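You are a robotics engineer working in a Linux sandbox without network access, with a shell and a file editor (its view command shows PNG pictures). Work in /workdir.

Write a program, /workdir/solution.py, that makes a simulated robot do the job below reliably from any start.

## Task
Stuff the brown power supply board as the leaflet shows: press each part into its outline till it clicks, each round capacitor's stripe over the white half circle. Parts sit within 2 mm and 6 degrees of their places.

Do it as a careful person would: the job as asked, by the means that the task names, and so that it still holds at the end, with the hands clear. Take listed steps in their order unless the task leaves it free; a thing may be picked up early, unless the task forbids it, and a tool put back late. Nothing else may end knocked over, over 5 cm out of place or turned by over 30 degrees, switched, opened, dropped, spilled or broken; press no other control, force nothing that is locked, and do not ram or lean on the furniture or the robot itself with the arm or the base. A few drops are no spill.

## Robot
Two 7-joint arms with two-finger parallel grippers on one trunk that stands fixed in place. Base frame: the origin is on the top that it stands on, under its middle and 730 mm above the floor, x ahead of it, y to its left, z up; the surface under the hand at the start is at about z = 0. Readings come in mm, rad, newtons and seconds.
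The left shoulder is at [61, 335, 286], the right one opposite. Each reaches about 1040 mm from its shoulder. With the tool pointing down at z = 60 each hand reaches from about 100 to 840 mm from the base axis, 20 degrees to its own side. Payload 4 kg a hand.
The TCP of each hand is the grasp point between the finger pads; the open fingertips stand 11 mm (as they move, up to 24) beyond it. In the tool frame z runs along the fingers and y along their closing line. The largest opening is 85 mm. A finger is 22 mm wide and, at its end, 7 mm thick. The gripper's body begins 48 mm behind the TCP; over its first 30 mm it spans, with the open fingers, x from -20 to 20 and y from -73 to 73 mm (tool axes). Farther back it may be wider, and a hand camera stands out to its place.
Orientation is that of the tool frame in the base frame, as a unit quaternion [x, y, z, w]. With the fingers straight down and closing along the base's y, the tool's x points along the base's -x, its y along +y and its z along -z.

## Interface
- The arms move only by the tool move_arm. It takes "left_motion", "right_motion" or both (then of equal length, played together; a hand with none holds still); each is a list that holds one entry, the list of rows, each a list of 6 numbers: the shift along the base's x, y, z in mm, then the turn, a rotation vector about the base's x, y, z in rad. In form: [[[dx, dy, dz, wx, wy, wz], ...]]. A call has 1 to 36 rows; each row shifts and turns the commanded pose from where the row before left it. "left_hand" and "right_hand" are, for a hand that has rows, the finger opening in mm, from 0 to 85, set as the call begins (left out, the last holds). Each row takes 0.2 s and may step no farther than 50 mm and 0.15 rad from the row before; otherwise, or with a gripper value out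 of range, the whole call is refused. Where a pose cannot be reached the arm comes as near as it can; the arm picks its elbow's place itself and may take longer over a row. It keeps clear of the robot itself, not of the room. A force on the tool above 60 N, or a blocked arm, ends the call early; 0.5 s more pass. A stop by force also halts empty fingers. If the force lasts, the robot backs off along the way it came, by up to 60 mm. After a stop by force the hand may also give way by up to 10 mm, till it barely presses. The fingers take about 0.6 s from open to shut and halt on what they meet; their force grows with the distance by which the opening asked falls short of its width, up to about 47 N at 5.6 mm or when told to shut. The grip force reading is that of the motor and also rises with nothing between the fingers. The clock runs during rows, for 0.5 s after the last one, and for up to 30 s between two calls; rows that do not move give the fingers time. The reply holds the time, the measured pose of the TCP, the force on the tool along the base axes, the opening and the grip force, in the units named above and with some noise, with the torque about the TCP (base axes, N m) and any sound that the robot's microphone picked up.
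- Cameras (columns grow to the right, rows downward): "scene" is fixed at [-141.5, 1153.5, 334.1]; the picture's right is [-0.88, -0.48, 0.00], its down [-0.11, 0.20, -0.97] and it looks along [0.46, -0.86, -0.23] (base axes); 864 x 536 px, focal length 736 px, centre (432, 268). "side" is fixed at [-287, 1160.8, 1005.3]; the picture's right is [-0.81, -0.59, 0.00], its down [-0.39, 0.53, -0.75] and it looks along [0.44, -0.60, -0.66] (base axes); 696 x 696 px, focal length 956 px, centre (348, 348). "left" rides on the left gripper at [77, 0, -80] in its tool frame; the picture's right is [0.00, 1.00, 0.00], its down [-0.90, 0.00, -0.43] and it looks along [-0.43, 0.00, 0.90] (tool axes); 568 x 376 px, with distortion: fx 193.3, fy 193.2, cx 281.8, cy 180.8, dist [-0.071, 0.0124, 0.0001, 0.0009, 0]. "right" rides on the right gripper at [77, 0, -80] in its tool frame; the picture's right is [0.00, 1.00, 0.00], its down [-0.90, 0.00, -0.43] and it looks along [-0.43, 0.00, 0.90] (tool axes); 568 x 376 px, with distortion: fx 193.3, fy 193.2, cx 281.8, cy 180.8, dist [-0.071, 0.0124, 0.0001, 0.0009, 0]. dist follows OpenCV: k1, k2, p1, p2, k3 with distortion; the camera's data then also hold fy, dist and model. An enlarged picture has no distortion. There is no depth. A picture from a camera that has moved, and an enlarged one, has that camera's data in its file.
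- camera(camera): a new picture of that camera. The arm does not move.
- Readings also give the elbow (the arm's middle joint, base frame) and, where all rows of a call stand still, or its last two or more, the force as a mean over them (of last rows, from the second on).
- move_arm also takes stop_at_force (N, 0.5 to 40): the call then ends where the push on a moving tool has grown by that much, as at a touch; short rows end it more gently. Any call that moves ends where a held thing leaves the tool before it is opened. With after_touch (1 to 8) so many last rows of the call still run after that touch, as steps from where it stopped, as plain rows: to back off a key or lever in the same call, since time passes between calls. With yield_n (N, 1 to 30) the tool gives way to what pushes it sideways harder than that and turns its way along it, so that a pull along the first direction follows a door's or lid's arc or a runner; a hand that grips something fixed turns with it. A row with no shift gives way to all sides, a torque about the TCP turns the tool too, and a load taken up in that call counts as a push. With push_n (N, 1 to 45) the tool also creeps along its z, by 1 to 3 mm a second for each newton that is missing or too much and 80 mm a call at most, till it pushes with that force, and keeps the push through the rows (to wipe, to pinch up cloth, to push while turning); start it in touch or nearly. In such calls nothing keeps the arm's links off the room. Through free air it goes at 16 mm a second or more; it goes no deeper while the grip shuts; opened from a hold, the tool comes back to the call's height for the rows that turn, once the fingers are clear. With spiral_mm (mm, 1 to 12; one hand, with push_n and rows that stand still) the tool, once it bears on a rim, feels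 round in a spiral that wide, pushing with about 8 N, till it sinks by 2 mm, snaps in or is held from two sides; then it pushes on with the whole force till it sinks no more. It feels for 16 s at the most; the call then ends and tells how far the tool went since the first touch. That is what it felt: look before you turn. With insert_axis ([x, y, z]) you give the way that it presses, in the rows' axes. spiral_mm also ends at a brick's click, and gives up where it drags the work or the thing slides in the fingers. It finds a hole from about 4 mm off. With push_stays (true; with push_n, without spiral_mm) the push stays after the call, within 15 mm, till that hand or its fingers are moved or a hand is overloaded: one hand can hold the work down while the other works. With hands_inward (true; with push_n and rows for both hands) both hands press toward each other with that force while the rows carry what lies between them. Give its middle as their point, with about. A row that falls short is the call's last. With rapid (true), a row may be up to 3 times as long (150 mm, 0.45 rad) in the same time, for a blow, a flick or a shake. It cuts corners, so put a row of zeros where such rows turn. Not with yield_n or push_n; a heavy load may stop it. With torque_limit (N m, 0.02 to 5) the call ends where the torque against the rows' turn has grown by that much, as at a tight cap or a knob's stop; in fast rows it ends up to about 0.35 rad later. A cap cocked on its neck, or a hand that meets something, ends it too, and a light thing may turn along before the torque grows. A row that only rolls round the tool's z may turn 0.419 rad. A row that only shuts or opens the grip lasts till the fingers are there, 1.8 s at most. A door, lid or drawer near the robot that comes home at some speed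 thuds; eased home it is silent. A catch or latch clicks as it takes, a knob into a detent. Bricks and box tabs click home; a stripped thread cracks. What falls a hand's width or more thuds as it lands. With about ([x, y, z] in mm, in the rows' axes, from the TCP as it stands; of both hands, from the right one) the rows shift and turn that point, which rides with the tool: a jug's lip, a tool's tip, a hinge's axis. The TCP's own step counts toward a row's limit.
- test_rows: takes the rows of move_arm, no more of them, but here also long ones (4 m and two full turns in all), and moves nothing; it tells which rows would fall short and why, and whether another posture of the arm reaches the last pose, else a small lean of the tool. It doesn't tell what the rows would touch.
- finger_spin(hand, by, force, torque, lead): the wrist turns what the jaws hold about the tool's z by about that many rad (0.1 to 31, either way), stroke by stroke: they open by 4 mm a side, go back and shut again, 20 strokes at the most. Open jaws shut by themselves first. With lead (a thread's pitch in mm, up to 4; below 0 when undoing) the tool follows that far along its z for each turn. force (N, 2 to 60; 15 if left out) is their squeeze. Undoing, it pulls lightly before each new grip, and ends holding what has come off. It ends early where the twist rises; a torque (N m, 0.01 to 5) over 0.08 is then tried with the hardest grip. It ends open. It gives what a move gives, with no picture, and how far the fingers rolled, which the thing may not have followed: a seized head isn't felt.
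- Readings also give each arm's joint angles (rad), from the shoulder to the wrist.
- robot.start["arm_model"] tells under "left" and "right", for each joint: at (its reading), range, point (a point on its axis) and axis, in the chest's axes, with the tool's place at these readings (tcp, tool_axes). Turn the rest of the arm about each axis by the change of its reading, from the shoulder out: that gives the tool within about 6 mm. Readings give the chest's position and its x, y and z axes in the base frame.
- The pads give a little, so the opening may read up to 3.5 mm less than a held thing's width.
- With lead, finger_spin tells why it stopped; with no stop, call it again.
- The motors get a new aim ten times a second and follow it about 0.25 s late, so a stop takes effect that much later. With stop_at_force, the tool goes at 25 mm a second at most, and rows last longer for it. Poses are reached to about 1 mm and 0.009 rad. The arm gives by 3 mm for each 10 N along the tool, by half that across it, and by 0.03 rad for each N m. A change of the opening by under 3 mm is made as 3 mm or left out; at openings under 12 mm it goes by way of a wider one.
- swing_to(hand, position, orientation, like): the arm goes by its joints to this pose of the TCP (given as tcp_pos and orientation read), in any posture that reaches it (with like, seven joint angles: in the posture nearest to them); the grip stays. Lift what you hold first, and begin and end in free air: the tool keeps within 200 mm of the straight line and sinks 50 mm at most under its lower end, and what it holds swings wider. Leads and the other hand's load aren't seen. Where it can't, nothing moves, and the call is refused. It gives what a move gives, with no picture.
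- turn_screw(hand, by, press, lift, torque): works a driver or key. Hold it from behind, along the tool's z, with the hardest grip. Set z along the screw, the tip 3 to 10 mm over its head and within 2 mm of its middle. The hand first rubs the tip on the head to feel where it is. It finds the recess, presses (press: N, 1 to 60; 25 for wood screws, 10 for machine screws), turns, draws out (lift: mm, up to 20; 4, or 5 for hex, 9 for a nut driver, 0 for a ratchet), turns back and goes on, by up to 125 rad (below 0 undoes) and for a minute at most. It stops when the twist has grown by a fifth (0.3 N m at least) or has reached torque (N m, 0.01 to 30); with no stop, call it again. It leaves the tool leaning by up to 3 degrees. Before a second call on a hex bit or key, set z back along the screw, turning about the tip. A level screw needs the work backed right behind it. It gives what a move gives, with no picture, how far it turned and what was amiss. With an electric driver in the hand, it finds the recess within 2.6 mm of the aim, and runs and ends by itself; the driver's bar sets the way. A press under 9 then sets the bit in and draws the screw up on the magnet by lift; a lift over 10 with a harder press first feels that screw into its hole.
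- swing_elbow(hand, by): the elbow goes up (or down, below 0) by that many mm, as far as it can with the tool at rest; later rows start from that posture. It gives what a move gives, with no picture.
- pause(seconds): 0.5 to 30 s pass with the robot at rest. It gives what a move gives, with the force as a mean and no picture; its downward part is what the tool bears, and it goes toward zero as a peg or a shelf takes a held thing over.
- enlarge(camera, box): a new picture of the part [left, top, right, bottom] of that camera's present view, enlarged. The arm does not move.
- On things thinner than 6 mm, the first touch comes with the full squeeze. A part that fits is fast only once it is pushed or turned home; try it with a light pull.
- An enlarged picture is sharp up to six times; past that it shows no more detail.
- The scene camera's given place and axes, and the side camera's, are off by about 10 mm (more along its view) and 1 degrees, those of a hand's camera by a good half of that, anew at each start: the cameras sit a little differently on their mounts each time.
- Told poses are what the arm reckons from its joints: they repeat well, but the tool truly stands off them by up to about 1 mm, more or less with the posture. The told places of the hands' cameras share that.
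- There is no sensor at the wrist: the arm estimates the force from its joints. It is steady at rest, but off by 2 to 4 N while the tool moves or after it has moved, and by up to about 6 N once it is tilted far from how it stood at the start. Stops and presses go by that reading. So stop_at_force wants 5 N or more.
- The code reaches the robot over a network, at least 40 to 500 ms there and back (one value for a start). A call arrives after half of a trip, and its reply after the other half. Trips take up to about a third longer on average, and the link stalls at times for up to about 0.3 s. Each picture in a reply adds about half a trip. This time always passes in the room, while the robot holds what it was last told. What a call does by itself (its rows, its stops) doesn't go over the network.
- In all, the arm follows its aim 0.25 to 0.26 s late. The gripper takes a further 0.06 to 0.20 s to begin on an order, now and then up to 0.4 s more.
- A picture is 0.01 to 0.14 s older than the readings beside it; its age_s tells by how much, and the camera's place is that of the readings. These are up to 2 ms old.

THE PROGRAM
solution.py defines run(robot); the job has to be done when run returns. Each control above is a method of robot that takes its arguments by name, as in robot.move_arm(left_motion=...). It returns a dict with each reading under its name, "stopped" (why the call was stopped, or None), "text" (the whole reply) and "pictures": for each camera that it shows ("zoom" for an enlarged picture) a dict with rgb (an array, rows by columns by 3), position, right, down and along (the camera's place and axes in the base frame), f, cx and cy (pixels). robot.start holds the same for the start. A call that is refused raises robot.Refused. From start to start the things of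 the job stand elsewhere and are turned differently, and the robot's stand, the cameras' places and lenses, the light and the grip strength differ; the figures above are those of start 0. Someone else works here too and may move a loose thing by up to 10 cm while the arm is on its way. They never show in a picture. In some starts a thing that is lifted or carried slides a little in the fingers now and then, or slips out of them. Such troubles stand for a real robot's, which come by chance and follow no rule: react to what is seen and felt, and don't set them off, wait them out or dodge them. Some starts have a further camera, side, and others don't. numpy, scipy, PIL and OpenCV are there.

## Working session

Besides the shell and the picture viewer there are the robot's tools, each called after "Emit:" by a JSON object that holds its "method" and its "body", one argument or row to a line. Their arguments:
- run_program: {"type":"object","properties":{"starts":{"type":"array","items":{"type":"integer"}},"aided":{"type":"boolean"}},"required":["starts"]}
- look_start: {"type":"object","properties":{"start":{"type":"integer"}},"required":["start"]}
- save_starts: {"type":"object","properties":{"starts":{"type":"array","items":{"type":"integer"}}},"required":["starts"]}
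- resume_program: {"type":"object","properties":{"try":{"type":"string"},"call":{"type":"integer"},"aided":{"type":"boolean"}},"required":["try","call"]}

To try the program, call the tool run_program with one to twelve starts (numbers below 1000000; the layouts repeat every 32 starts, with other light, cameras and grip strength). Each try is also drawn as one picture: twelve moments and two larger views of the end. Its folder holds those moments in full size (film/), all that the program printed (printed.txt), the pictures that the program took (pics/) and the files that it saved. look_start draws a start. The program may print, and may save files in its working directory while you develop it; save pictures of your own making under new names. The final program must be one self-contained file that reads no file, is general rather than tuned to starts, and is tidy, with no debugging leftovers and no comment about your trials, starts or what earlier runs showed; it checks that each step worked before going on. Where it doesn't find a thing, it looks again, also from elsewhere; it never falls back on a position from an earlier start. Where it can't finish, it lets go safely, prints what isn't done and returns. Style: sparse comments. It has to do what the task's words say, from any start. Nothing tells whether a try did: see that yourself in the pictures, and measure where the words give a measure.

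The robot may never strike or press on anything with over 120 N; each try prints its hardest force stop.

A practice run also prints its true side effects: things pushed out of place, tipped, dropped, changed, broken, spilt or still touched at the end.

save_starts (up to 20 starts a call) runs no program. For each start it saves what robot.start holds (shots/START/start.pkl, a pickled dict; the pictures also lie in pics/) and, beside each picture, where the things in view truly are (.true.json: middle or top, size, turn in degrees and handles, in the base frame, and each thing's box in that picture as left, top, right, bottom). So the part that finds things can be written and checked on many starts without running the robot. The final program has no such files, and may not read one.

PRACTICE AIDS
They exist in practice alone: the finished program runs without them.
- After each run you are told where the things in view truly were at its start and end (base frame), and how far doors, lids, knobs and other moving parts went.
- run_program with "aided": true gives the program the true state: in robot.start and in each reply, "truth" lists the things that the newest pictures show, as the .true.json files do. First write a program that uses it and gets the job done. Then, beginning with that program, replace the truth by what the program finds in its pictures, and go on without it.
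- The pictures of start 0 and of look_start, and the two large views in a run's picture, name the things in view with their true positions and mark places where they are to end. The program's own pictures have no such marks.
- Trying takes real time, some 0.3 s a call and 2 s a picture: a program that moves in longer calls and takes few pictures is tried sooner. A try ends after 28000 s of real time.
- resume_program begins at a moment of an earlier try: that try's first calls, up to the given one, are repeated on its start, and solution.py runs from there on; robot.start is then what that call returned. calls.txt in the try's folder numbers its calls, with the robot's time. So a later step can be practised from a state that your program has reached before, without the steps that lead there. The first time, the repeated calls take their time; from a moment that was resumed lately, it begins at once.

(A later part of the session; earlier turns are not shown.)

```bash
cd /workdir && cat src/f_bench.py src/g_scout.py
```

```text
# The bench and what lies on it

AREA = np.array([(-425, 740), (-365, 415)])
FIXTURE = [Solid(125, 85, (24, BOARD_TOP)), Solid(131, 91, (18, 24))]
FIXTURE += [Solid(10, y, (0, z), shift(x)) for x in (-100, 100) for y, z in [(86, 18), (106, 3)]]
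FIXTURE += [Solid(4.5, 4.5, (0, 5.5), shift(x, y), 4.5) for x in (-100, 100) for y in (-97, 97)]
PAD_TOP, LEAFLET, LEAN = 13.0, np.array([420, 0, 300]), 29
SURE, RING = 0.6, 8 * np.array([X, Y, -X, -Y])
# The kinds that a clue may stand for.
CLUES = {'blue': ['relay'], 'red': ['red'], 'green': ['green'], 'teal': ['teal'], 'yellow': ['yellow', 'large'],
         'cream': ['long', 'short'], 'brown': ['brown'], 'copper': ['choke'], 'dark': ['black', 'choke', 'teal'],
         'any': ['sink', 'short', 'black', 'long']}


class Part:
    def __init__(self, kind, pose, score=1.0):
        self.kind, self.pose, self.score = kind, pose, score
        self.middle = apply(pose, kind.middle)
        self.solids = [s.moved(pose) for s in kind.solids]
        self.moves, self.tried, self.sure = 0, [], False

    def moved(self, T):
        return Part(self.kind, T @ self.pose, self.score)

    def apart(self, other):
        return norm(self.middle - other.middle), apart(self.pose, other.pose)[1]

    def overlaps(self, other):
        return min(self.solids[0].distance(other.middle), other.solids[0].distance(self.middle)) < 2.5


def lead(found):
    """By how much the best of some fits beats the best one that differs from it."""
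    best = found[0]
    return best.score - max([p.score for p in found if best.kind.differ(best.pose, p.pose)] + [0])


def easel(foot, width, height):
    return [Solid(width / 2, (0, 20), (0, height), foot @ turn(X, -LEAN)), Solid(width / 2, (0, 0.66 * height), (0, 2), foot),
            Solid(width / 2 - 70, (0.35 * height, 0.66 * height), (0, 0.55 * height), foot)]


class Bench:
    """The fixed things round the board, the loose parts and the seated ones."""

    def __init__(self, board):
        self.board, self.plane = board, aimed(Z, board[:3, 1], np.r_[board[:2, 3], 0])
        self.table = Solid(3000, 3000, (-100, 0))
        self.fixture = [s.moved(shift(z=board[2, 3] - BOARD_TOP) @ self.plane) for s in FIXTURE]
        # The wall, and the next station with its work, its leaflet and its small loose things.
        self.bounds = [Solid(3000, (AREA[1, 1] + 5, 900), (0, 2000), self.plane), Solid((594, 3000), (-120, 103), (0, 170), self.plane),
                       Solid((770, 3000), (-120, 900), (0, 170), self.plane)] + easel(self.plane @ shift(1120, 185), 1000, 320)
        self.spares = [Solid((582, 770), (125, 170), (0, 28), self.plane)]
        # Parts are handled here, well away from both the board and the next station.
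        self.clearing = np.array([330, np.clip(board[1, 3] - 300, -60, 120), 0])
        self.leaflet = easel(self.plane @ shift(0, 150), 3000, 330)
        radii = [(slot, KINDS[slot[0]].high[0] + 1.5) for slot in SLOTS if KINDS[slot[0]].round]
        self.marks = [Solid(r, (-r, 1), (0, 1), self.seat(slot)) for slot, r in radii]
        self.pads, self.loose, self.seated = [], [], []

    def fixed(self):
        return self.fixture + self.pads + self.leaflet + FRAME_SOLIDS

    def room(self):
        """What a travelling arm keeps clear of."""
        top = max([30] + [p.kind.high[2] for p in self.seated])
        return [Solid(3000, 3000, (-100, 42)), Solid(131, 91, (-30, top), self.board)] + self.leaflet + self.bounds

    def solids(self, without=()):
        return self.fixed() + self.bounds + self.spares + [s for p in self.loose + self.seated if p not in without for s in p.solids]

    def ground(self, P):
        """The height of the table, pad or board under some points."""
        tops = self.fixture + self.pads
        return 200 - np.min([s.entry(P * [1, 1, 0] + 200 * Z, -Z * np.ones_like(P)) for s in tops + [self.table]], 0)

    def on_board(self, place):
        return self.ground(place) > BOARD_TOP - 2

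    def settled(self, part):
        """The part set down on what it nearly touches."""
        P = apply(part.pose, part.kind.hull)
        drop = (P[:, 2] - self.ground(P)).min()
        return part.moved(shift(z=-drop * (abs(drop) < 1.6)))

    def note(self, part, instead=()):
        self.loose = [p for p in self.loose if p not in instead] + [part]
        self.spares = [s for s in self.spares if s.distance(part.middle) > part.kind.reach]

    def seat(self, slot):
        return self.board @ shift(*slot[1:])

    def find_pads(self, views):
        xs, ys = (np.arange(*span, 1.5) for span in AREA)
        plane, votes = shift(z=PAD_TOP) @ self.plane, 0
        for view in views:
            image, seen = view.flat(plane, xs, ys)
            votes = votes + seen * (likeness(COLOURS['pink'], *hues(image, view.white)) - 0.4)
        mask = cv2.morphologyEx((votes > 0).astype('u1'), cv2.MORPH_OPEN, np.ones((15, 15)))
        self.pads = []
        for contour in cv2.findContours(mask, cv2.RETR_EXTERNAL, cv2.CHAIN_APPROX_SIMPLE)[0]:
            corners = apply(plane, np.c_[cv2.boxPoints(cv2.minAreaRect(contour))[:, ::-1] * 1.5 + AREA[:, 0], np.zeros(4)])
            long, short = sorted(np.diff(corners[:3], axis=0), key=norm, reverse=True)
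            if norm(short) > 80:
                pose, x, y = aimed(Z, long, corners.mean(0) * [1, 1, 0]), norm(short) / 2, norm(long) / 2
                self.pads += [Solid(x, y, (0, PAD_TOP), pose), Solid(x + 2.5, y + 2.5, (0, 6), pose)]
                debug('pad', apply(inv(self.plane), pose[:3, 3]), 2 * x, 2 * y, np.degrees(np.arccos(abs(unit(long)[0]))))

    def find_leaflet(self, views):
        """Places the leaflet behind the board where its outline is lighter inside than outside."""
        t = np.linspace(0.05, 0.95, 12)
        outline = np.vstack([grid([-0.5, 0.5], [0], t), grid(t - 0.5, [0], [0, 1])]) * LEAFLET
        outward = np.vstack([grid([-1, 1], [0], 0 * t), grid(0 * t, [0], [-1, 1])])
        images = [np.log(cv2.GaussianBlur(v.rgb.mean(2, dtype='f4'), (0, 0), 0.8) + 20) for v in views]
        tries = grid(np.arange(-80, 220, 10), np.arange(150, 250, 10), np.arange(-12, 13, 3))
        for band in (14, 10, 7, 5, 4, 3):
            feet = self.plane @ frame(None, tries * [1, 1, 0]) @ turn(Z, tries[:, 2])
            rims = [apply(feet @ turn(X, -LEAN), outline + d * outward) for d in (-band, band)]
            total = 0
            for view, image in zip(views, images):
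                inner, outer = (sample(image, view.pixels(rim)) for rim in rims)
                total = total + (np.clip(inner - outer, -0.25, 0.25) * (inner * outer > 0)).mean(1)
            best = np.argsort(-total)[:10]
            self.leaflet = easel(feet[best[0]], *LEAFLET[::2])
            last = tries[best[0]]
            tries = RANDOM.normal(tries[best].repeat(50, 0), np.multiply(band, [0.4, 0.4, 0.1]))
        debug('leaflet', last, total.max())

    def clues(self, view):
        """Places where a picture shows a part's colour, or anything at all ('any'): colour, strength and place."""
        eye, size = view.pose[:3, 3], np.array(view.rgb.shape[1::-1])
        way = view.pose[:3, :3] @ np.r_[(size / 2 - view.centre) / view.f, 1]
        shrink = max(1, view.f * abs(way[2]) / eye[2] / 1.3)
        image = cv2.resize(view.rgb, None, fx=1 / shrink, fy=1 / shrink, interpolation=cv2.INTER_AREA)
        uv = (np.dstack(np.indices(image.shape[:2])[::-1]) + 0.5) * shrink - 0.5
        rays = np.dstack([(uv - view.centre) / view.f, np.ones(uv.shape[:2])]) @ view.pose[:3, :3].T
        few, sight = rays[::2, ::2].copy(), eye + np.outer(np.linspace(0, -eye[2] / way[2], 8), way)
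        # Table, board, pads, their dark rims, the fixture's feet, the white half circles, and what hides the bench.
        groups = [[self.table], self.fixture[:1], self.pads[::2], self.fixture[1:2] + self.pads[1::2], self.fixture[2:], self.marks,
                  view.solids + self.leaflet + self.bounds + self.spares + [p.solids[0] for p in self.seated]]
        groups = [[s.entry(eye, few) for s in group if s.distance(sight).min() < 220] for group in groups]
        what = np.argmin([np.min(group + [np.full(few.shape[:2], 1e4)], 0) for group in groups], 0)
        what = cv2.resize(what.astype('u1'), image.shape[1::-1], interpolation=cv2.INTER_NEAREST)
        height = np.array([0, BOARD_TOP, PAD_TOP, 0, 0, BOARD_TOP, 0])[what] + 11
        P = eye + rays * (height - eye[2])[..., None] / np.minimum(rays[..., 2:], -1e-3)
        local = apply(inv(self.plane), P)[..., :2]
        what[((local < AREA[:, 0]) | (local > AREA[:, 1])).any(2)] = 6

        def within(*kinds, margin=5):
            return cv2.erode(np.isin(what, kinds).astype('u1'), np.ones((margin, margin)))

        hue, saturation, brightness = hues(image, view.white)
        around = cv2.medianBlur(brightness.astype('u1'), 101) + 5.0
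        colours, log = (hue, saturation, 130 * brightness / around), cv2.GaussianBlur(np.log(brightness + 20), (0, 0), 0.7)
        edges = np.hypot(cv2.Sobel(log, -1, 1, 0), cv2.Sobel(log, -1, 0, 1)) / 8
        edges -= cv2.morphologyEx(edges, cv2.MORPH_OPEN, np.ones((5, 5)))
        maps = {key: likeness(COLOURS[key], *colours) * within(0, 1, 2, 3, 4, 5) for key in CLUES if key not in ('any', 'dark')}
        maps['dark'] = likeness(COLOURS['dark'], hue, saturation, 170 * brightness / around) * within(0, 1, 2, 4, 5)
        maps['any'] = np.clip(edges / 0.015 - 0.7, 0, 1) * within(0, margin=7) + likeness(COLOURS['metal'], *colours) * within(2, margin=9) / 2
        if within(1).any():
            tint = np.log((image + 15.0) / (np.median(image[within(1) > 0], 0) + 15))
            odd = np.clip(norm(tint - np.clip(tint.mean(2, keepdims=True), -0.4, 0.4), axis=2) / 0.25 - 0.6, 0, 1)
            odd = cv2.morphologyEx(odd * within(1, margin=3), cv2.MORPH_OPEN, np.ones((5, 5)))
            maps = {key: np.where(np.isin(what, (1, 5)), odd * (1.5 if key == 'any' else m), m) for key, m in maps.items()}
        found = []
        for key, evidence in maps.items():
            evidence = cv2.GaussianBlur(evidence.astype('f4'), (0, 0), 11 if key == 'any' else 7)
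            evidence = evidence - cv2.blur(evidence, (71, 71))
            peaks = (evidence == cv2.dilate(evidence, np.ones((17, 17)))) & (evidence > 0.04)
            found += [(key, strength, place) for strength, place in zip(evidence[peaks], P[peaks])]
        return found

    def fit(self, views, kind, place, leaning=False):
        """The poses near a place that the pictures support best, the best first."""
        spread, palette = 4 + 0.5 * kind.reach, SHADED if self.ground(place + RING).max() > 10 else COLOURS
        skin = kind.faces[kind.faces[:, 2] > 0] if self.on_board(place) else kind.faces
        rough, fine = ([Chip(v, place, kind.reach + spread + 8, scale, self.solids(), palette) for v in views] for scale in (2, 4.5))
        place, steps = np.r_[place[:2], self.ground(place)], np.linspace(-spread, spread, 2 * int(spread / 2.5) + 1)
        if leaning:
            poses = frame(Rot.random(1500, RANDOM).as_matrix())
            poses = np.array([kind.rested(T, place * [1, 1, 0] + max(place[2] - 13, 0) * Z) for T in poses])
            shifts = grid(steps[::2], steps[::2], range(-15, 20, 5))
        else:
            poses = shift(*place) @ (turn(Z, np.arange(0, 360, 12))[:, None] @ kind.rests).reshape(-1, 4, 4)
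            shifts = grid(steps, steps, [0])
        poses, scores = sweep(kind, rough, poses, shifts, 2.0 if leaning else 1.1)
        for count, angle, step in [(40, 10, 2), (16, 5, 1.2)][not leaning:]:
            seeds = distinct(kind, poses, scores, count, 4)
            turns = RANDOM.normal(0, np.radians(angle), (12, 6)) * [0, 0, 0, 1, 1, 1] * (np.arange(12) > 0)[:, None]
            poses = np.vstack([nudged(T, turns, kind.middle) for T in seeds])
            poses, scores = sweep(kind, rough, poses, step * grid(*[(-1, 0, 1)] * 3), 0.6 * step)
        poses = np.array([refine(kind, rough, T, (1.5, 1, 0.7)) for T in distinct(kind, poses, scores, 10, 3)])
        found, around = [], self.fixed() + [self.table]
        for _ in range(3):
            before = found[0].score if found else -9
            for T in distinct(kind, poses, np.array([judge(kind, fine, T, 0.7) for T in poses]), 5, 1.5):
                T = refine(kind, fine, T, (1, 0.7, 0.5, 0.35, 0.3))
                gap = clearance(around, apply(T, skin[:, :3])).min()
                found.append(Part(kind, T, judge(kind, fine, T) - 0.08 * np.clip(-2 - gap, 0, 3)))
            found.sort(key=lambda p: -p.score)
            if found[0].score < before + 0.02:
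                break
            poses = found[0].pose @ np.vstack([kind.twins, frame(None, 5 * np.r_[np.eye(3), -np.eye(3)])])
        return found

    def track(self, views, part, play, axes=np.eye(3), twins=False):
        """The poses near a part's expected one that the pictures support best, the best first."""
        kind, play, around = part.kind, np.array(play, float), self.solids([part])
        rough, fine = ([Chip(v, part.middle, kind.reach + 3 * play[:3].max() + 7, scale, around, SHADED) for v in views] for scale in (2, 5.5))
        turns = np.c_[np.zeros((60, 3)), np.radians(RANDOM.normal(0, 1.5 * play[3:], (60, 3))) @ axes.T]
        shifts = grid(*[np.arange(-int(2 * p), int(2 * p) + 1) * 1.4 for p in play[:3]]) @ axes.T
        poses = distinct(kind, *sweep(kind, rough, nudged(part.pose, turns, kind.middle), shifts, 1.0), 4, 2)

        def fitted(T, anchor, wide=1.0):
            T = refine(kind, fine, T, (wide, 0.7, 0.5, 0.35, 0.3, 0.25, 0.25), anchor, play, axes)
            away = np.array([apply(T, kind.middle) - part.middle, np.degrees(rotvec(T[:3, :3] @ anchor[:3, :3].T))]) @ axes
            T, stripe = read_top(fine, kind, T) if kind.round else (T, 0)
            fit = Part(kind, T, judge(kind, fine, T) + 0.15 * stripe - 0.05 * max(norm(away.ravel() / play) - 1, 0))
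            fit.offset = fine[-1].pose[:3, 3] - fine[-1].told[:3, 3]
            return fit

        found = [fitted(part.pose, part.pose, 0.7)] + [fitted(T, part.pose) for T in [part.pose, *poses]]
        if twins:
            best = max(found, key=lambda p: p.score).pose
            found += [fitted(T, T) for T in best @ kind.twins if kind.differ(T, best) or kind.round]
        return sorted(found, key=lambda p: -p.score)


# Finding the loose parts

SIGHTS = np.r_[[-Z], slant(range(0, 360, 30), [20, 38, 55, 75, 95])]
STRONG = {'blue': 0.2, 'red': 0.2, 'green': 0.2, 'teal': 0.2, 'yellow': 0.3, 'cream': 0.3, 'brown': 0.3, 'copper': 0.3,
          'dark': 0.35, 'any': 0.2}


class Scout:
    def __init__(self, rig, bench):
        self.rig, self.bench, self.barren, self.doubtful = rig, bench, [], []

    def overview(self, place, hands=HANDS):
        """Enlarged pictures of the bench round a place, or none if no camera gets there."""
        rig, sights = self.rig, np.r_[[-Z], slant(range(0, 360, 45), [10, 20])]
        hand = self.stand(hands, place, sights, 400, 12 * np.hypot(*sights.T[:2]))
        if hand is None:
            return []
        around = aimed(-Z, (rig.pose(hand) @ rig.mount[hand])[:3, 1], place)
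        return rig.close_ups(hand, apply(around, grid([-225, 225], [-170, 170], [0])), zoom=4)

    def stand(self, hands, place, sights, distance, costs):
        """Brings the camera of an empty hand to a line of sight, and tells which."""
        rig, options = self.rig, []
        for hand in hands:
            if rig.load[hand] is None:
                holder = rig.joints(OTHER[hand]) if rig.load[OTHER[hand]] else None
                Q, cost = rig.postures(hand, rig.viewpoints(hand, place, sights, distance), other=holder, travel=0.7)
                cost = cost + np.repeat(costs, len(cost) // len(costs))
                for i in np.argsort(cost)[:min(12, np.isfinite(cost).sum())]:
                    gap = rig.gaps(hand, np.linspace(rig.joints(hand), Q[i], 10), holder).min()
                    options.append((cost[i] + 0.06 * max(10 - gap, 0), hand, Q[i]))
        for _, hand, q in sorted(options, key=lambda o: o[0])[:4]:
            try:
                rig.travel(hand, q)
            except Trouble as trouble:
                debug('stand', trouble)
                continue
            rig.call('pause', seconds=0.5)
            return hand
        return None

    def stations(self):
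        x, y = self.bench.board[:2, 3]
        return [('right', (190, y - 240)), ('right', (x + 220, y - 260)), ('right', (x + 220, y - 500)), ('right', (190, y - 490)),
                ('left', (210, y - 20)), ('left', (x + 190, y)), ('left', (x + 220, y + 270)), ('left', (190, y + 270))]

    def first_survey(self):
        rig, bench, tiles, wide = self.rig, self.bench, [], []
        rig.room = bench.room()
        _TAG[0] = 'survey'
        for hand, spot in self.stations():
            tiles += self.overview(np.r_[spot, 0], [hand])
            wide.append(rig.picture(hand))
        for hand in HANDS:
            mine = [v for v in tiles + wide if v.hand == hand]
            rig.white[hand] = cast_of(mine)
            for view in mine:
                view.white = rig.white[hand]
        bench.find_pads(tiles)
        bench.find_leaflet(wide)
        rig.room = bench.room()
        self.follow(tiles, 34)

    def look(self, place, reach, wish):
        """A close picture of a place, along a free line of sight; wish rates each of the SIGHTS."""
        rig = self.rig
        probes = place + 0.45 * reach * np.array([0 * Z, X, Y, -X, -Y])
        eyes = (place - 185 * SIGHTS)[:, None]
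        near = self.bench.solids() + [s for h in HANDS if rig.load[h] for s in rig.solids(h)]
        near = [s.entry(eyes, unit(probes - eyes)) < 178 for s in near if 0 < s.distance(place) < 185]
        costs = 12 * (np.any(near + [np.zeros((len(SIGHTS), 5))], 0).mean(1) - wish)
        order = np.array([i for i in np.argsort(costs) if eyes[i, 0, 2] > 95])
        for some, distance in [(order[:7], 185), (order[7:20], 185), (order[:20], 250), (order[20:], 210)]:
            hand = self.stand(HANDS, place, SIGHTS[some], distance, costs[some])
            if hand:
                return rig.glance(hand, place, reach)
        raise Trouble('no camera gets a look at a part')

    def another_look(self, place, reach, views, wish=0):
        """A look from a new side."""
        before = unit([place - v.pose[:3, 3] for v in views])
        return self.look(place, reach, wish + 1.5 * np.minimum(norm(SIGHTS[:, None] - before, axis=2).min(1), 0.75))

    def identify(self, views, keys, place):
        found = max((self.bench.fit(views, KINDS[key], place) for key in keys), key=lambda f: f[0].score)
        if found[0].score < 0.85:
            found = max([found] + [self.bench.fit(views, KINDS[key], place, leaning=True) for key in keys], key=lambda f: f[0].score)
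        return found

    def inspect(self, keys, place):
        """Looks whether a part of some kinds lies at a place, and notes it."""
        bench, reach, steep = self.bench, max(KINDS[key].reach for key in keys) + 8, -0.5 * SIGHTS[:, 2]
        views = [self.look(place, reach, 4 * steep)]
        views.append(self.another_look(place, reach, views, steep))
        found = self.identify(views, keys, place)
        while found[0].score > 0.3 and (len(views) < 3 or len(views) < 4 and found[0].score > SURE and lead(found) < 0.05):
            views.append(self.another_look(found[0].middle, reach, views, steep + 0.8 * SIGHTS @ found[0].pose[:3, 2]))
            found = self.identify(views, keys, place)
        part = bench.settled(found[0])
        debug('inspect', _TAG[0], keys, place, part.kind.label, 'score %.2f lead %.2f' % (part.score, lead(found)), len(views), part.middle, part.pose[2, :3], round(self.rig.state['time']))
        rivals = [p for p in bench.loose if p.overlaps(part)]
        if not self.believes(part) or any(p.score > part.score for p in rivals) or any(p.overlaps(part) for p in bench.seated):
            return None
        bench.note(part, rivals)
        return part

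    def believes(self, part):
        """Whether a fit is good, or fair and of a lacking part and borne out by other pictures."""
        same = [p for p in self.doubtful if p.kind is part.kind and p.apart(part)[0] < 2 and p.pose[:3, 2] @ part.pose[:3, 2] > 0.98]
        if 0.4 < part.score < SURE and any(KINDS[key] is part.kind for key in self.lacking()):
            self.doubtful.append(part)
            return part.score + 0.08 * min(len(same), 2) >= SURE
        return part.score >= SURE

    def lacking(self):
        have = [p.kind for p in self.bench.loose + self.bench.seated]
        return [key for key in KINDS for _ in range(NEEDED[key] - have.count(KINDS[key]))]

    def follow(self, tiles, most, found=lambda: False):
        """Inspects the strong clues in some pictures and those that may stand for a lacking part, till a test holds."""
        bench, tried = self.bench, []

        def repeats(key, place, among):
            return sum(norm((place - p)[:2]) < 16 and k == key for k, p in among)

        clues = [(strength / STRONG[key] * 0.7 ** repeats(key, place, self.barren), key, place)
                 for view in tiles for key, strength, place in bench.clues(view)]
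        clues.sort(key=lambda c: (c[0] < 1, max(list(CLUES).index(c[1]), 6) * (c[0] >= 1), -c[0]))
        for rank, key, place in clues:
            lacking, keys = self.lacking(), CLUES[key]
            known = min([p.solids[0].distance(np.r_[place[:2], p.middle[2]]) for p in bench.loose + bench.seated] + [99]) < 7
            wanted = rank >= (0.45 if set(keys) & set(lacking) else 1)
            if known or not wanted or repeats(key, place, tried) or len(tried) >= most or found():
                continue
            tried.append((key, place))
            _TAG[0] = 'clue %d %s %.2f %.1f %.1f %.1f' % (len(tried), key, rank, *place)
            try:
                if not self.inspect(keys + sorted(set(lacking) - set(keys)) * (len(lacking) < 3), place):
                    self.barren.append((key, place))
            except Trouble as trouble:
                debug('follow', trouble)
                continue

    def search(self, found, rounds=6):
        """Looks for lacking parts till a test holds: where one was last handled, then all over the bench, each time from elsewhere."""
        near = self.rig.focus[:2]
        stations = sorted([spot for _, spot in self.stations()], key=lambda spot: norm(spot - near))
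        for count, spots in enumerate([[near], stations[:3], stations[3:], stations, stations, stations][:rounds]):
            if found():
                break
            if count == 3:
                self.bench.spares = []
            _TAG[0] = 'search'
            tiles = [v for spot in spots for v in self.overview(np.r_[spot + RANDOM.uniform(-50, 50, 2), 0])]
            self.follow(tiles, 3 + len(spots), found)
        return found()
```

```bash
cd /workdir && cat src/i_job.py src/j_run.py
```

```text
# The job

class Job:
    def __init__(self, rig):
        self.rig = rig
        rig.room = [Solid(3000, 3000, (-100, 60)), Solid((0, 400), 2000, (0, 320), shift(450) @ turn(Y, 31)), Solid((680, 900), 2000, (0, 2000))]
        self.bench, self.scout, self.planner, self.lacking = None, None, None, 0

    def prepare(self):
        _TAG[0] = 'cal'
        for _ in range(3):
            with suppress(Trouble, self.rig.robot.Refused):
                self.bench = Bench(calibrate(self.rig, find_board(self.rig)))
                break
        else:
            raise Hopeless('the board and its holes were not made out')
        self.scout, self.planner = Scout(self.rig, self.bench), Planner(self.rig, self.bench)
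        self.scout.first_survey()
        self.lacking = len(self.scout.lacking())

    def held(self, hand):
        return self.rig.holding(hand).moved(self.rig.pose(hand))

    def hold(self, hand, gap=4.0):
        return Hold(inv(self.rig.holding(hand).pose), self.rig.opening(hand) + 0.3, 0, gap, hand=hand)

    def rise(self, hand):
        """Lifts a hand straight out of the clutter."""
        height = self.rig.pose(hand)[2, 3]
        top = max([45] + [p.middle[2] + p.kind.high[2] / 2 for p in (self.bench.seated if self.bench else [])])
        if height < top + 70:
            self.rig.step(hand, (top + 75 - height) * Z, pace=20)

    def approach(self, hand, goal, way, guarded=30):
        """Brings the tool to a goal, the last stretch gently and along a given way. Tells how far short a touch stopped it."""
        rig, near = self.rig, shift(*-guarded * way) @ goal
        stopped = rig.line(hand, near, pace=25, rest=2, stop_at_force=14)
        if stopped or max(apart(rig.pose(hand), near)) > 3:
            raise Trouble(f'the {hand} hand does not get near: {stopped}')
        stopped = rig.line(hand, goal, pace=5, rest=2, stop_at_force=7)
        short = (goal - rig.pose(hand))[:3, 3] @ way
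        debug('approach', hand, (goal - rig.pose(hand))[:3, 3], round(apart(goal, rig.pose(hand))[1], 2), rig.force(hand), bool(stopped))
        if stopped:
            rig.step(hand, -1.0 * way)
        return short

    def grip(self, hand, width):
        self.rig.fingers(hand, 0, rest=6)
        debug('grip', hand, round(width, 1), self.rig.opening(hand), self.rig.state[hand + '_gripper_force'], self.rig.force(hand))
        return abs(self.rig.opening(hand) - width + 0.8) < 3.2

    def own_view(self, hand, part):
        view = self.rig.glance(hand, part.middle, part.kind.reach + (4 if self.rig.load[hand] else 8))
        view.slack = 0.05
        return view

    def in_hand(self, hand):
        """A held part as the hand's own camera shows it."""
        _TAG[0] = 'load'
        part = self.held(hand)
        view = self.own_view(hand, part)
        axes = aimed(part.middle - view.pose[:3, 3], view.tool[:3, 1])[:3, :3]
        seen = self.bench.track([view], part, (1.5, 0.4, 0.3, 1, 2.5, 1), axes)[0]
        debug('load', hand, 'score %.2f' % seen.score, np.round(seen.apart(part), 1), (seen.middle - part.middle) @ axes, versus(part))
        keep(seen, [view], part)
        return seen

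    def pick(self, part, hold):
        rig, bench, hand = self.rig, self.bench, hold.hand
        rig.focus = part.middle
        rig.fingers(hand, hold.opening, rest=1)
        part.tried.append((hand, part.pose @ hold.pose))
        rig.travel(hand, hold.entry)
        rig.call('pause', seconds=0.5)
        _TAG[0] = 'hover'
        view = self.own_view(hand, part)
        seen = bench.track([view], part, (1.3, 1.3, 0.5, 1.5, 1.5, 2.5))[0]
        # A capacitor that has only rolled is gripped as was planned.
        lying = seen.pose @ turn(Z, part.kind.round * twist_between(inv(part.pose) @ seen.pose, np.eye(4)))
        far, angle = seen.apart(part)[0], apart(lying, part.pose)[1]
        debug('hover', 'score %.2f' % seen.score, seen.middle - part.middle, round(angle, 1), versus(seen))
        keep(seen, [view], part)
        (bench.seated if part in bench.seated else bench.loose).remove(part)
        goal, begin = lying @ hold.pose, rig.pose(hand)
        try:
            if seen.score < min(0.45, 0.7 * part.score) or far > 4 or angle > 8:
                raise Trouble('a part does not lie as it did')
            if self.approach(hand, goal, goal[:3, 2]) > 2:
                raise Trouble('the fingers met something')
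            if not self.grip(hand, hold.width):
                raise Trouble('a grip missed')
            rig.load[hand] = seen.moved(inv(rig.pose(hand)))
            self.draw_out(hand, part, hold)
        except Trouble:
            rig.load[hand] = None
            rig.fingers(hand, hold.opening)
            rig.step(hand, min((begin - rig.pose(hand))[:3, 3] @ goal[:3, 2], 0) * goal[:3, 2], pace=15)
            self.rise(hand)
            if self.revisit(part) and len(part.tried) > 1:
                self.scout.follow(self.scout.overview(part.middle * [1, 1, 0]), 4)
            raise
        self.rise(hand)

    def draw_out(self, hand, part, hold):
        """Eases a gripped part out of its place. If it snags, it is slid along, and at last pulled patiently."""
        rig, start = self.rig, self.rig.pose(hand)

        def gets_to(by):
            stopped = rig.line(hand, shift(*by) @ start, pace=6, rest=0, stop_at_force=10)
            rig.holding(hand)
            return not stopped

        def comes_up():
            return gets_to((rig.pose(hand) - start)[:3, 3] + 25 * Z)

        if gets_to(25 * hold.out) and hold.out[2] > 0.8 or comes_up():
            return
        debug('SNAG', (rig.pose(hand) - start)[:3, 3], hold.out)
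        for by in [] if self.bench.on_board(part.middle) else self.planner.slides(part, hold):
            gets_to((rig.pose(hand) - start)[:3, 3] * [1, 1, 0])
            if gets_to(by) and comes_up():
                return
            debug(' slide', by, (rig.pose(hand) - start)[:3, 3])
        gets_to(0 * Z)
        zero = rig.force(hand)[2]
        for pull in (20, 20, 20, 30, 30, 40, 40):
            rig.step(hand, np.clip((pull + rig.force(hand)[2] - zero) / 3, 0, 7) * Z, pace=2, rest=18)
            rig.holding(hand)
            debug(' pull', pull, (rig.pose(hand) - start)[:3, 3], rig.force(hand))
            if (rig.pose(hand) - start)[2, 3] > 6 and comes_up():
                return
        rig.line(hand, start, pace=6, stop_at_force=10)
        raise Trouble('a part is caught')

    def revisit(self, part):
        """Looks anew where a part was, and notes it if it is there."""
        _TAG[0] = 'revisit'
        again = self.scout.inspect([key for key in KINDS if KINDS[key] is part.kind], part.middle)
        if again:
            again.moves, again.tried = part.moves, part.tried
        return again

    def drag(self, part):
        """Shifts a part that cannot be gripped where it lies."""
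        rig = self.rig
        self.bench.loose.remove(part)
        rig.focus, part.tried, part.moves = part.middle, [], part.moves + 1
        try:
            hand, goal, entry, by = self.planner.dragging(part)
            debug('drag', part.kind.label, part.middle, hand, by)
            rig.fingers(hand, 0, rest=1)
            rig.travel(hand, entry)
            self.approach(hand, shift(z=-5) @ goal, -Z)
            rig.rows(hand, np.zeros((4, 6)), push_n=7)
            rig.step(hand, by, pace=3, push_n=7, stop_at_force=20)
            part.middle = part.middle + (rig.pose(hand) - goal)[:3, 3] * [0.8, 0.8, 0]
            self.rise(hand)
        finally:
            self.revisit(part)

    def put_down(self, hand, moves=0):
        """Lays a held part on a free spot that both hands reach."""
        rig, load = self.rig, self.rig.holding(hand)
        pose, entry = self.planner.resting(hand)
        rig.travel(hand, entry)
        part = Part(load.kind, pose)
        part.moves = moves
        self.approach(hand, shift(z=-4) @ pose @ inv(load.pose), -Z)
        rig.fingers(hand, rig.opening(hand) + 12)
        rig.load[hand] = None
        self.rise(hand)
        self.revisit(part)

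    def measure(self, holder, views, twins=True):
        """Fits a held part to the other camera's views and the hand's own. Gives it as the other arm has it."""
        rig, part = self.rig, self.held(holder)
        own = self.own_view(holder, part)
        own.slack = 1.2
        for view in views:
            view.slack = 0.3
        found = self.bench.track(views + [own], part, (2.5, 2.5, 2.5, 4, 4, 4), twins=twins)
        best = found[0]
        best.sure = best.score > SURE and lead(found) > 0.06
        debug('measure', holder, len(views), 'score %.2f lead %.2f' % (best.score, lead(found)), best.middle - part.middle, round(best.apart(part)[1], 1), versus(best))
        keep(best, views + [own], part)
        if best.score > 0.3:
            rig.load[holder] = best.moved(inv(own.tool) @ shift(*-best.offset))
        return best

    def examine(self, holder, views=(), twins=True):
        """Looks at a held part with the other camera till it is sure which way round it is."""
        views, rig = list(views), self.rig
        for count in range(4):
            part = self.held(holder)
            wish = 0.6 * SIGHTS @ part.pose[:3, 2] - np.abs(SIGHTS @ part.pose[:3, 2]) + part.kind.round * np.abs(SIGHTS @ part.pose[:3, 1])
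            if count or not views:
                _TAG[0] = 'examine'
                own = View(None, 0, (0, 0), rig.pose(holder) @ rig.mount[holder])
                views.append(self.scout.another_look(part.middle, part.kind.reach + 6, views + [own], wish))
            seen = self.measure(holder, views, twins)
            if seen.sure:
                break
        if seen.score < 0.3:
            raise Trouble('a held part is not made out')
        return views, seen

    def show(self, hand):
        """Holds a part up between the arms and measures how it sits in the fingers."""
        ways = slant(90 if hand == 'right' else -90, [0, 25, 50])
        self.rig.reach(hand, (aimed(ways, X, self.bench.clearing + 180 * Z)[:, None] @ turn(Z, range(0, 360, 30))).reshape(-1, 4, 4))
        self.examine(hand)

    def hand_over(self, giver, lasts):
        """Passes a part to the other hand, and gives that hand's hold."""
        rig, planner, taker = self.rig, self.planner, OTHER[giver]
        for _ in range(3):
            rig.travel(giver, planner.offer(self.hold(giver), lasts))
            views, part = self.examine(giver)
            for _ in range(3):
                last, entry = planner.taking(self.hold(giver), lasts, part)
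                if last is None:
                    break
                if max(apart(rig.pose(taker), part.pose @ last.pose @ shift(z=-75))) < 12 and len(views) > 1:
                    return self.take(giver, last, part)
                rig.fingers(taker, last.opening, rest=1)
                rig.travel(taker, entry)
                rig.call('pause', seconds=0.5)
                _TAG[0] = 'taker'
                views.append(rig.glance(taker, part.middle, part.kind.reach + 6))
                part = self.measure(giver, views)
        raise Trouble('the hands do not meet')

    def take(self, giver, last, part):
        rig, taker, goal = self.rig, last.hand, part.pose @ last.pose
        rig.fingers(taker, last.opening, rest=1)
        if self.approach(taker, goal, goal[:3, 2]) > 1.5 or not self.grip(taker, last.width):
            rig.fingers(taker, last.opening)
            rig.step(taker, -70 * goal[:3, 2], pace=15)
            last.cost += 2
            raise Trouble('the taking hand did not get hold')
        rig.load[taker], rig.load[giver] = part.moved(inv(goal)), None
        rig.fingers(giver, rig.opening(giver) + 9)
        rig.step(giver, -25 * rig.pose(giver)[:3, 2], pace=6, rest=0)
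        rig.step(giver, -45 * rig.pose(giver)[:3, 2], pace=15, rest=3)
        _TAG[0] = 'giver'
        self.examine(taker, [rig.glance(giver, part.middle, part.kind.reach + 6)], twins=part.kind.round or not part.sure)
        return last

    def push(self, hand, most):
        """Presses straight down, harder step by step, till something snaps in or gives way."""
        rig, start, zero = self.rig, self.rig.pose(hand), self.rig.force(hand)
        force, total, moved, by = 0 * Z, 0 * Z, 0 * Z, -2.2 * Z
        for _ in range(20):
            if 'snap' in rig.heard or force[2] > most or moved[2] < -5.5:
                break
            stopped = rig.step(hand, by, pace=2, rest=2)
            total, moved, force = total + by, (rig.pose(hand) - start)[:3, 3], rig.force(hand) - zero
            debug(' push', moved, force, total, stopped, rig.heard)
            if stopped:
                return 'snap' in rig.heard
            # The arm gives more along the tool than across it; this keeps the force upright.
            by = 0.2 * force * [1, 1, 0] + (total - moved) * min(5.5 / max(force[2], 1), 1.5)
            by = by if by[2] < -1 else -2.2 * Z
        rig.step(hand, moved - total, pace=5)
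        return 'snap' in rig.heard

    def feel(self, hand, seat, offset):
        """Sets a held part on its place and, if its pins miss the holes, feels for them. Tells whether they went in."""
        rig, above = self.rig, shift(*offset, PIN + 1.5) @ seat @ self.hold(hand).pose
        if self.approach(hand, above, -Z, guarded=22) > 2:
            return False
        rig.heard = ''
        rig.line(hand, shift(z=-PIN - 1) @ above, pace=1.1, rest=2, stop_at_force=5)
        debug('drop', apply(inv(seat), self.held(hand).pose[:3, 3]), rig.force(hand), bool(rig.state['stopped']), rig.heard)
        if 'snap' in rig.heard or (self.held(hand).pose - seat)[2, 3] < 1.5:
            return True
        rig.line(hand, above)
        stopped = rig.rows(hand, np.zeros((2, 6)), push_n=4, spiral_mm=3, insert_axis=[0, 0, -1]) or ''
        *aside, height = (self.held(hand).pose - seat)[:3, 3]
        debug('spiral', apply(inv(seat), self.held(hand).pose[:3, 3]), rig.force(hand), [l[-30:] for l in rig.state['text'].splitlines() if 'first touch' in l], (stopped or '')[22:-46], rig.heard)
        return 'snap' in rig.heard or norm(aside) < 3.5 and height < (PIN + 0.5 if 'sank' in stopped else PIN / 2)

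    def insert(self, hand, seat):
        rig, bench, kind = self.rig, self.bench, self.held(hand).kind
        for count, offset in enumerate([(0, 0), (0, 0), (0, 0), (2.5, 0), (-2.5, 0), (0, 2.5), (0, -2.5)]):
            if count in (1, 2):
                self.show(hand)
            hold = self.hold(hand, gap=0.5)
            (entry,), (cost,) = self.planner.entries(hand, seat @ hold.pose, -Z, (70, 100, 140), ease=0.18)
            if np.isinf(cost) or min(hold.gaps([p.solids[0] for p in bench.seated], seat)) < -0.5:
                raise Trouble('a part cannot be seated as it is held')
            rig.travel(hand, entry)
            far, angle = self.in_hand(hand).apart(self.held(hand))
            if (far < 1 and angle < 4 or count >= 2) and self.feel(hand, seat, offset):
                break
            self.rise(hand)
        else:
            self.lacking = 0
            raise Trouble('the pins do not find their holes')
        if kind.round and 'snap' not in rig.heard:
            twist = twist_between(self.in_hand(hand).pose, seat)
            debug('twist', round(twist, 1))
            if abs(twist) > 1.2:
                rig.line(hand, seat @ turn(Z, np.clip(twist, -8, 8)) @ inv(seat) @ rig.pose(hand), rest=2)
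        home, lean = self.push(hand, 30), rig.pose(hand)[:3, :3]
        rig.load[hand] = None
        rig.fingers(hand, rig.opening(hand) + 5)
        self.rise(hand)
        self.confirm(hand, Part(kind, seat), home, lean)

    def confirm(self, hand, part, home, lean):
        """Notes a part as seated if it has clicked, or does under a harder press, and its stripe is where it belongs."""
        _TAG[0] = 'seated'
        bench, view = self.bench, self.own_view(hand, part)
        found = bench.track([view], part, (1.5, 1.5, 0.8, 2, 2, 2), twins=part.kind.round)
        seen = found[0]
        debug('seated', home, 'score %.2f lead %.2f' % (seen.score, lead(found)), seen.middle - part.middle, round(seen.apart(part)[1], 1), 'twist %.1f' % twist_between(seen.pose, part.pose), versus(seen))
        keep(seen, [view], part)
        turned = part.kind.round and seen.score > SURE and lead(found) > 0.1 and abs(twist_between(seen.pose, part.pose)) > 5.3
        if turned or not home and (seen.score < 0.3 or seen.apart(part)[0] > 6 or not self.press(hand, seen, lean)):
            if not self.revisit(part) and seen.score > SURE:
                bench.loose.append(seen)
            raise Trouble('a part did not click home as it should')
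        bench.seated.append(part)
        self.rig.room = bench.room()

    def press(self, hand, part, lean):
        """Presses a part home with the tips of the shut fingers."""
        rig = self.rig
        rig.fingers(hand, 0)
        top = apply(part.pose, np.r_[part.kind.pins.mean(0), part.kind.high[2]])
        goal = frame(lean, top - lowest_tip(frame(lean)) - 5 * Z)
        home = self.approach(hand, goal, -Z) < 9 and self.push(hand, 50)
        self.rise(hand)
        return home

    def choose(self, kind, lasts):
        """The part to move next, one of this kind or one that is in the way, and the hold for it, if there is one."""
        bench, scout, planner = self.bench, self.scout, self.planner
        scout.search(lambda: len(scout.lacking()) <= self.lacking, rounds=3)
        if not scout.search(lambda: any(p.kind is kind for p in bench.loose)):
            raise Hopeless(f'a {kind.name} was not found')
        self.lacking = len(scout.lacking())
        strays = [p for p in bench.loose if bench.on_board(p.middle)]
        wanted, options = strays[:1] or [p for p in bench.loose if p.kind is kind], []
        for part in wanted:
            hold = len(part.tried) < 4 and planner.plan(part, lasts if part.kind is kind else [])
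            options += [(part, hold)] if hold else []
            if hold and hold.cost < 3:
                break
        if options:
            return min(options, key=lambda o: o[1].cost)
        # Where dragging has not freed a part on the board, even a seated neighbour has to make room.
        stuck = wanted[0]
        others = bench.loose + bench.seated * (stuck in strays and stuck.moves > 1)
        for part in sorted(others, key=lambda p: p.solids[0].distance(stuck.middle)):
            hold = part not in wanted and part.solids[0].distance(stuck.middle) < 50 and planner.plan(part, [])
            if hold:
                return part, hold
        return stuck, None

    def todo(self):
        taken = [p.pose[:3, 3] for p in self.bench.seated] if self.bench else []
        return [slot for slot in SLOTS if not any(norm(at - self.bench.seat(slot)[:3, 3]) < 1 for at in taken)]

    def stuff(self, slot):
        rig, kind, seat = self.rig, KINDS[slot[0]], self.bench.seat(slot)
        lasts = self.planner.last_holds(kind, seat)
        for _ in range(20):
            try:
                self.recover()
                part, hold = self.choose(kind, lasts)
                if hold is None:
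                    self.drag(part)
                    continue
                debug('==', slot, round(rig.state['time']), part.kind.label, part.middle, hold.hand, hold.aim, 'cost %.1f w %.1f gap %.1f' % (hold.cost, hold.width, hold.gap), hold.pose[:3, 1], 'down', (part.pose @ hold.pose)[:3, 2])
                self.pick(part, hold)
                if hold.aim == 'move':
                    self.put_down(hold.hand, part.moves + 1)
                    continue
                if hold.aim == 'give':
                    hold = self.hand_over(hold.hand, lasts)
                else:
                    self.show(hold.hand)
                hold.cost += 1
                return self.insert(hold.hand, hold.seat)
            except (Trouble, rig.robot.Refused) as trouble:
                debug('TROUBLE', round(rig.state['time']), trouble)
        raise Hopeless(f'a {kind.name} could not be seated')

    def recover(self):
        """Leaves both hands empty and in free air."""
        for hand in HANDS:
            self.rise(hand)
        for hand in HANDS:
            if self.rig.load[hand]:
                self.put_down(hand)

    def finish(self):
        """Lets go of what is held and takes the hands away."""
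        rig = self.rig
        for _ in range(3):
            with suppress(Trouble, rig.robot.Refused):
                self.recover()
                for hand in HANDS:
                    rig.park(hand)
                return
        for hand in HANDS:
            if rig.load[hand]:
                rig.step(hand, -rig.pose(hand)[2, 3] * Z, stop_at_force=7)
                rig.fingers(hand, rig.opening(hand) + 12)
                self.rise(hand)


def run(robot):
    job = Job(Rig(robot))
    try:
        job.prepare()
        dump(job)
        for _ in range(2 * len(SLOTS)):
            if job.todo():
                job.stuff(job.todo()[0])
    except Exception as trouble:
        debug('EXC', __import__('traceback').format_exc())
        print(f'Stopped: {trouble}.')
    finally:
        job.finish()
    debug('END', len(SLOTS) - len(job.todo()), 'cpu', _time.process_time(), 'time', job.rig.state['time'])
    print('Not seated: ' + ', '.join(KINDS[slot[0]].name for slot in job.todo()) if job.todo() else 'All parts are seated.')
```

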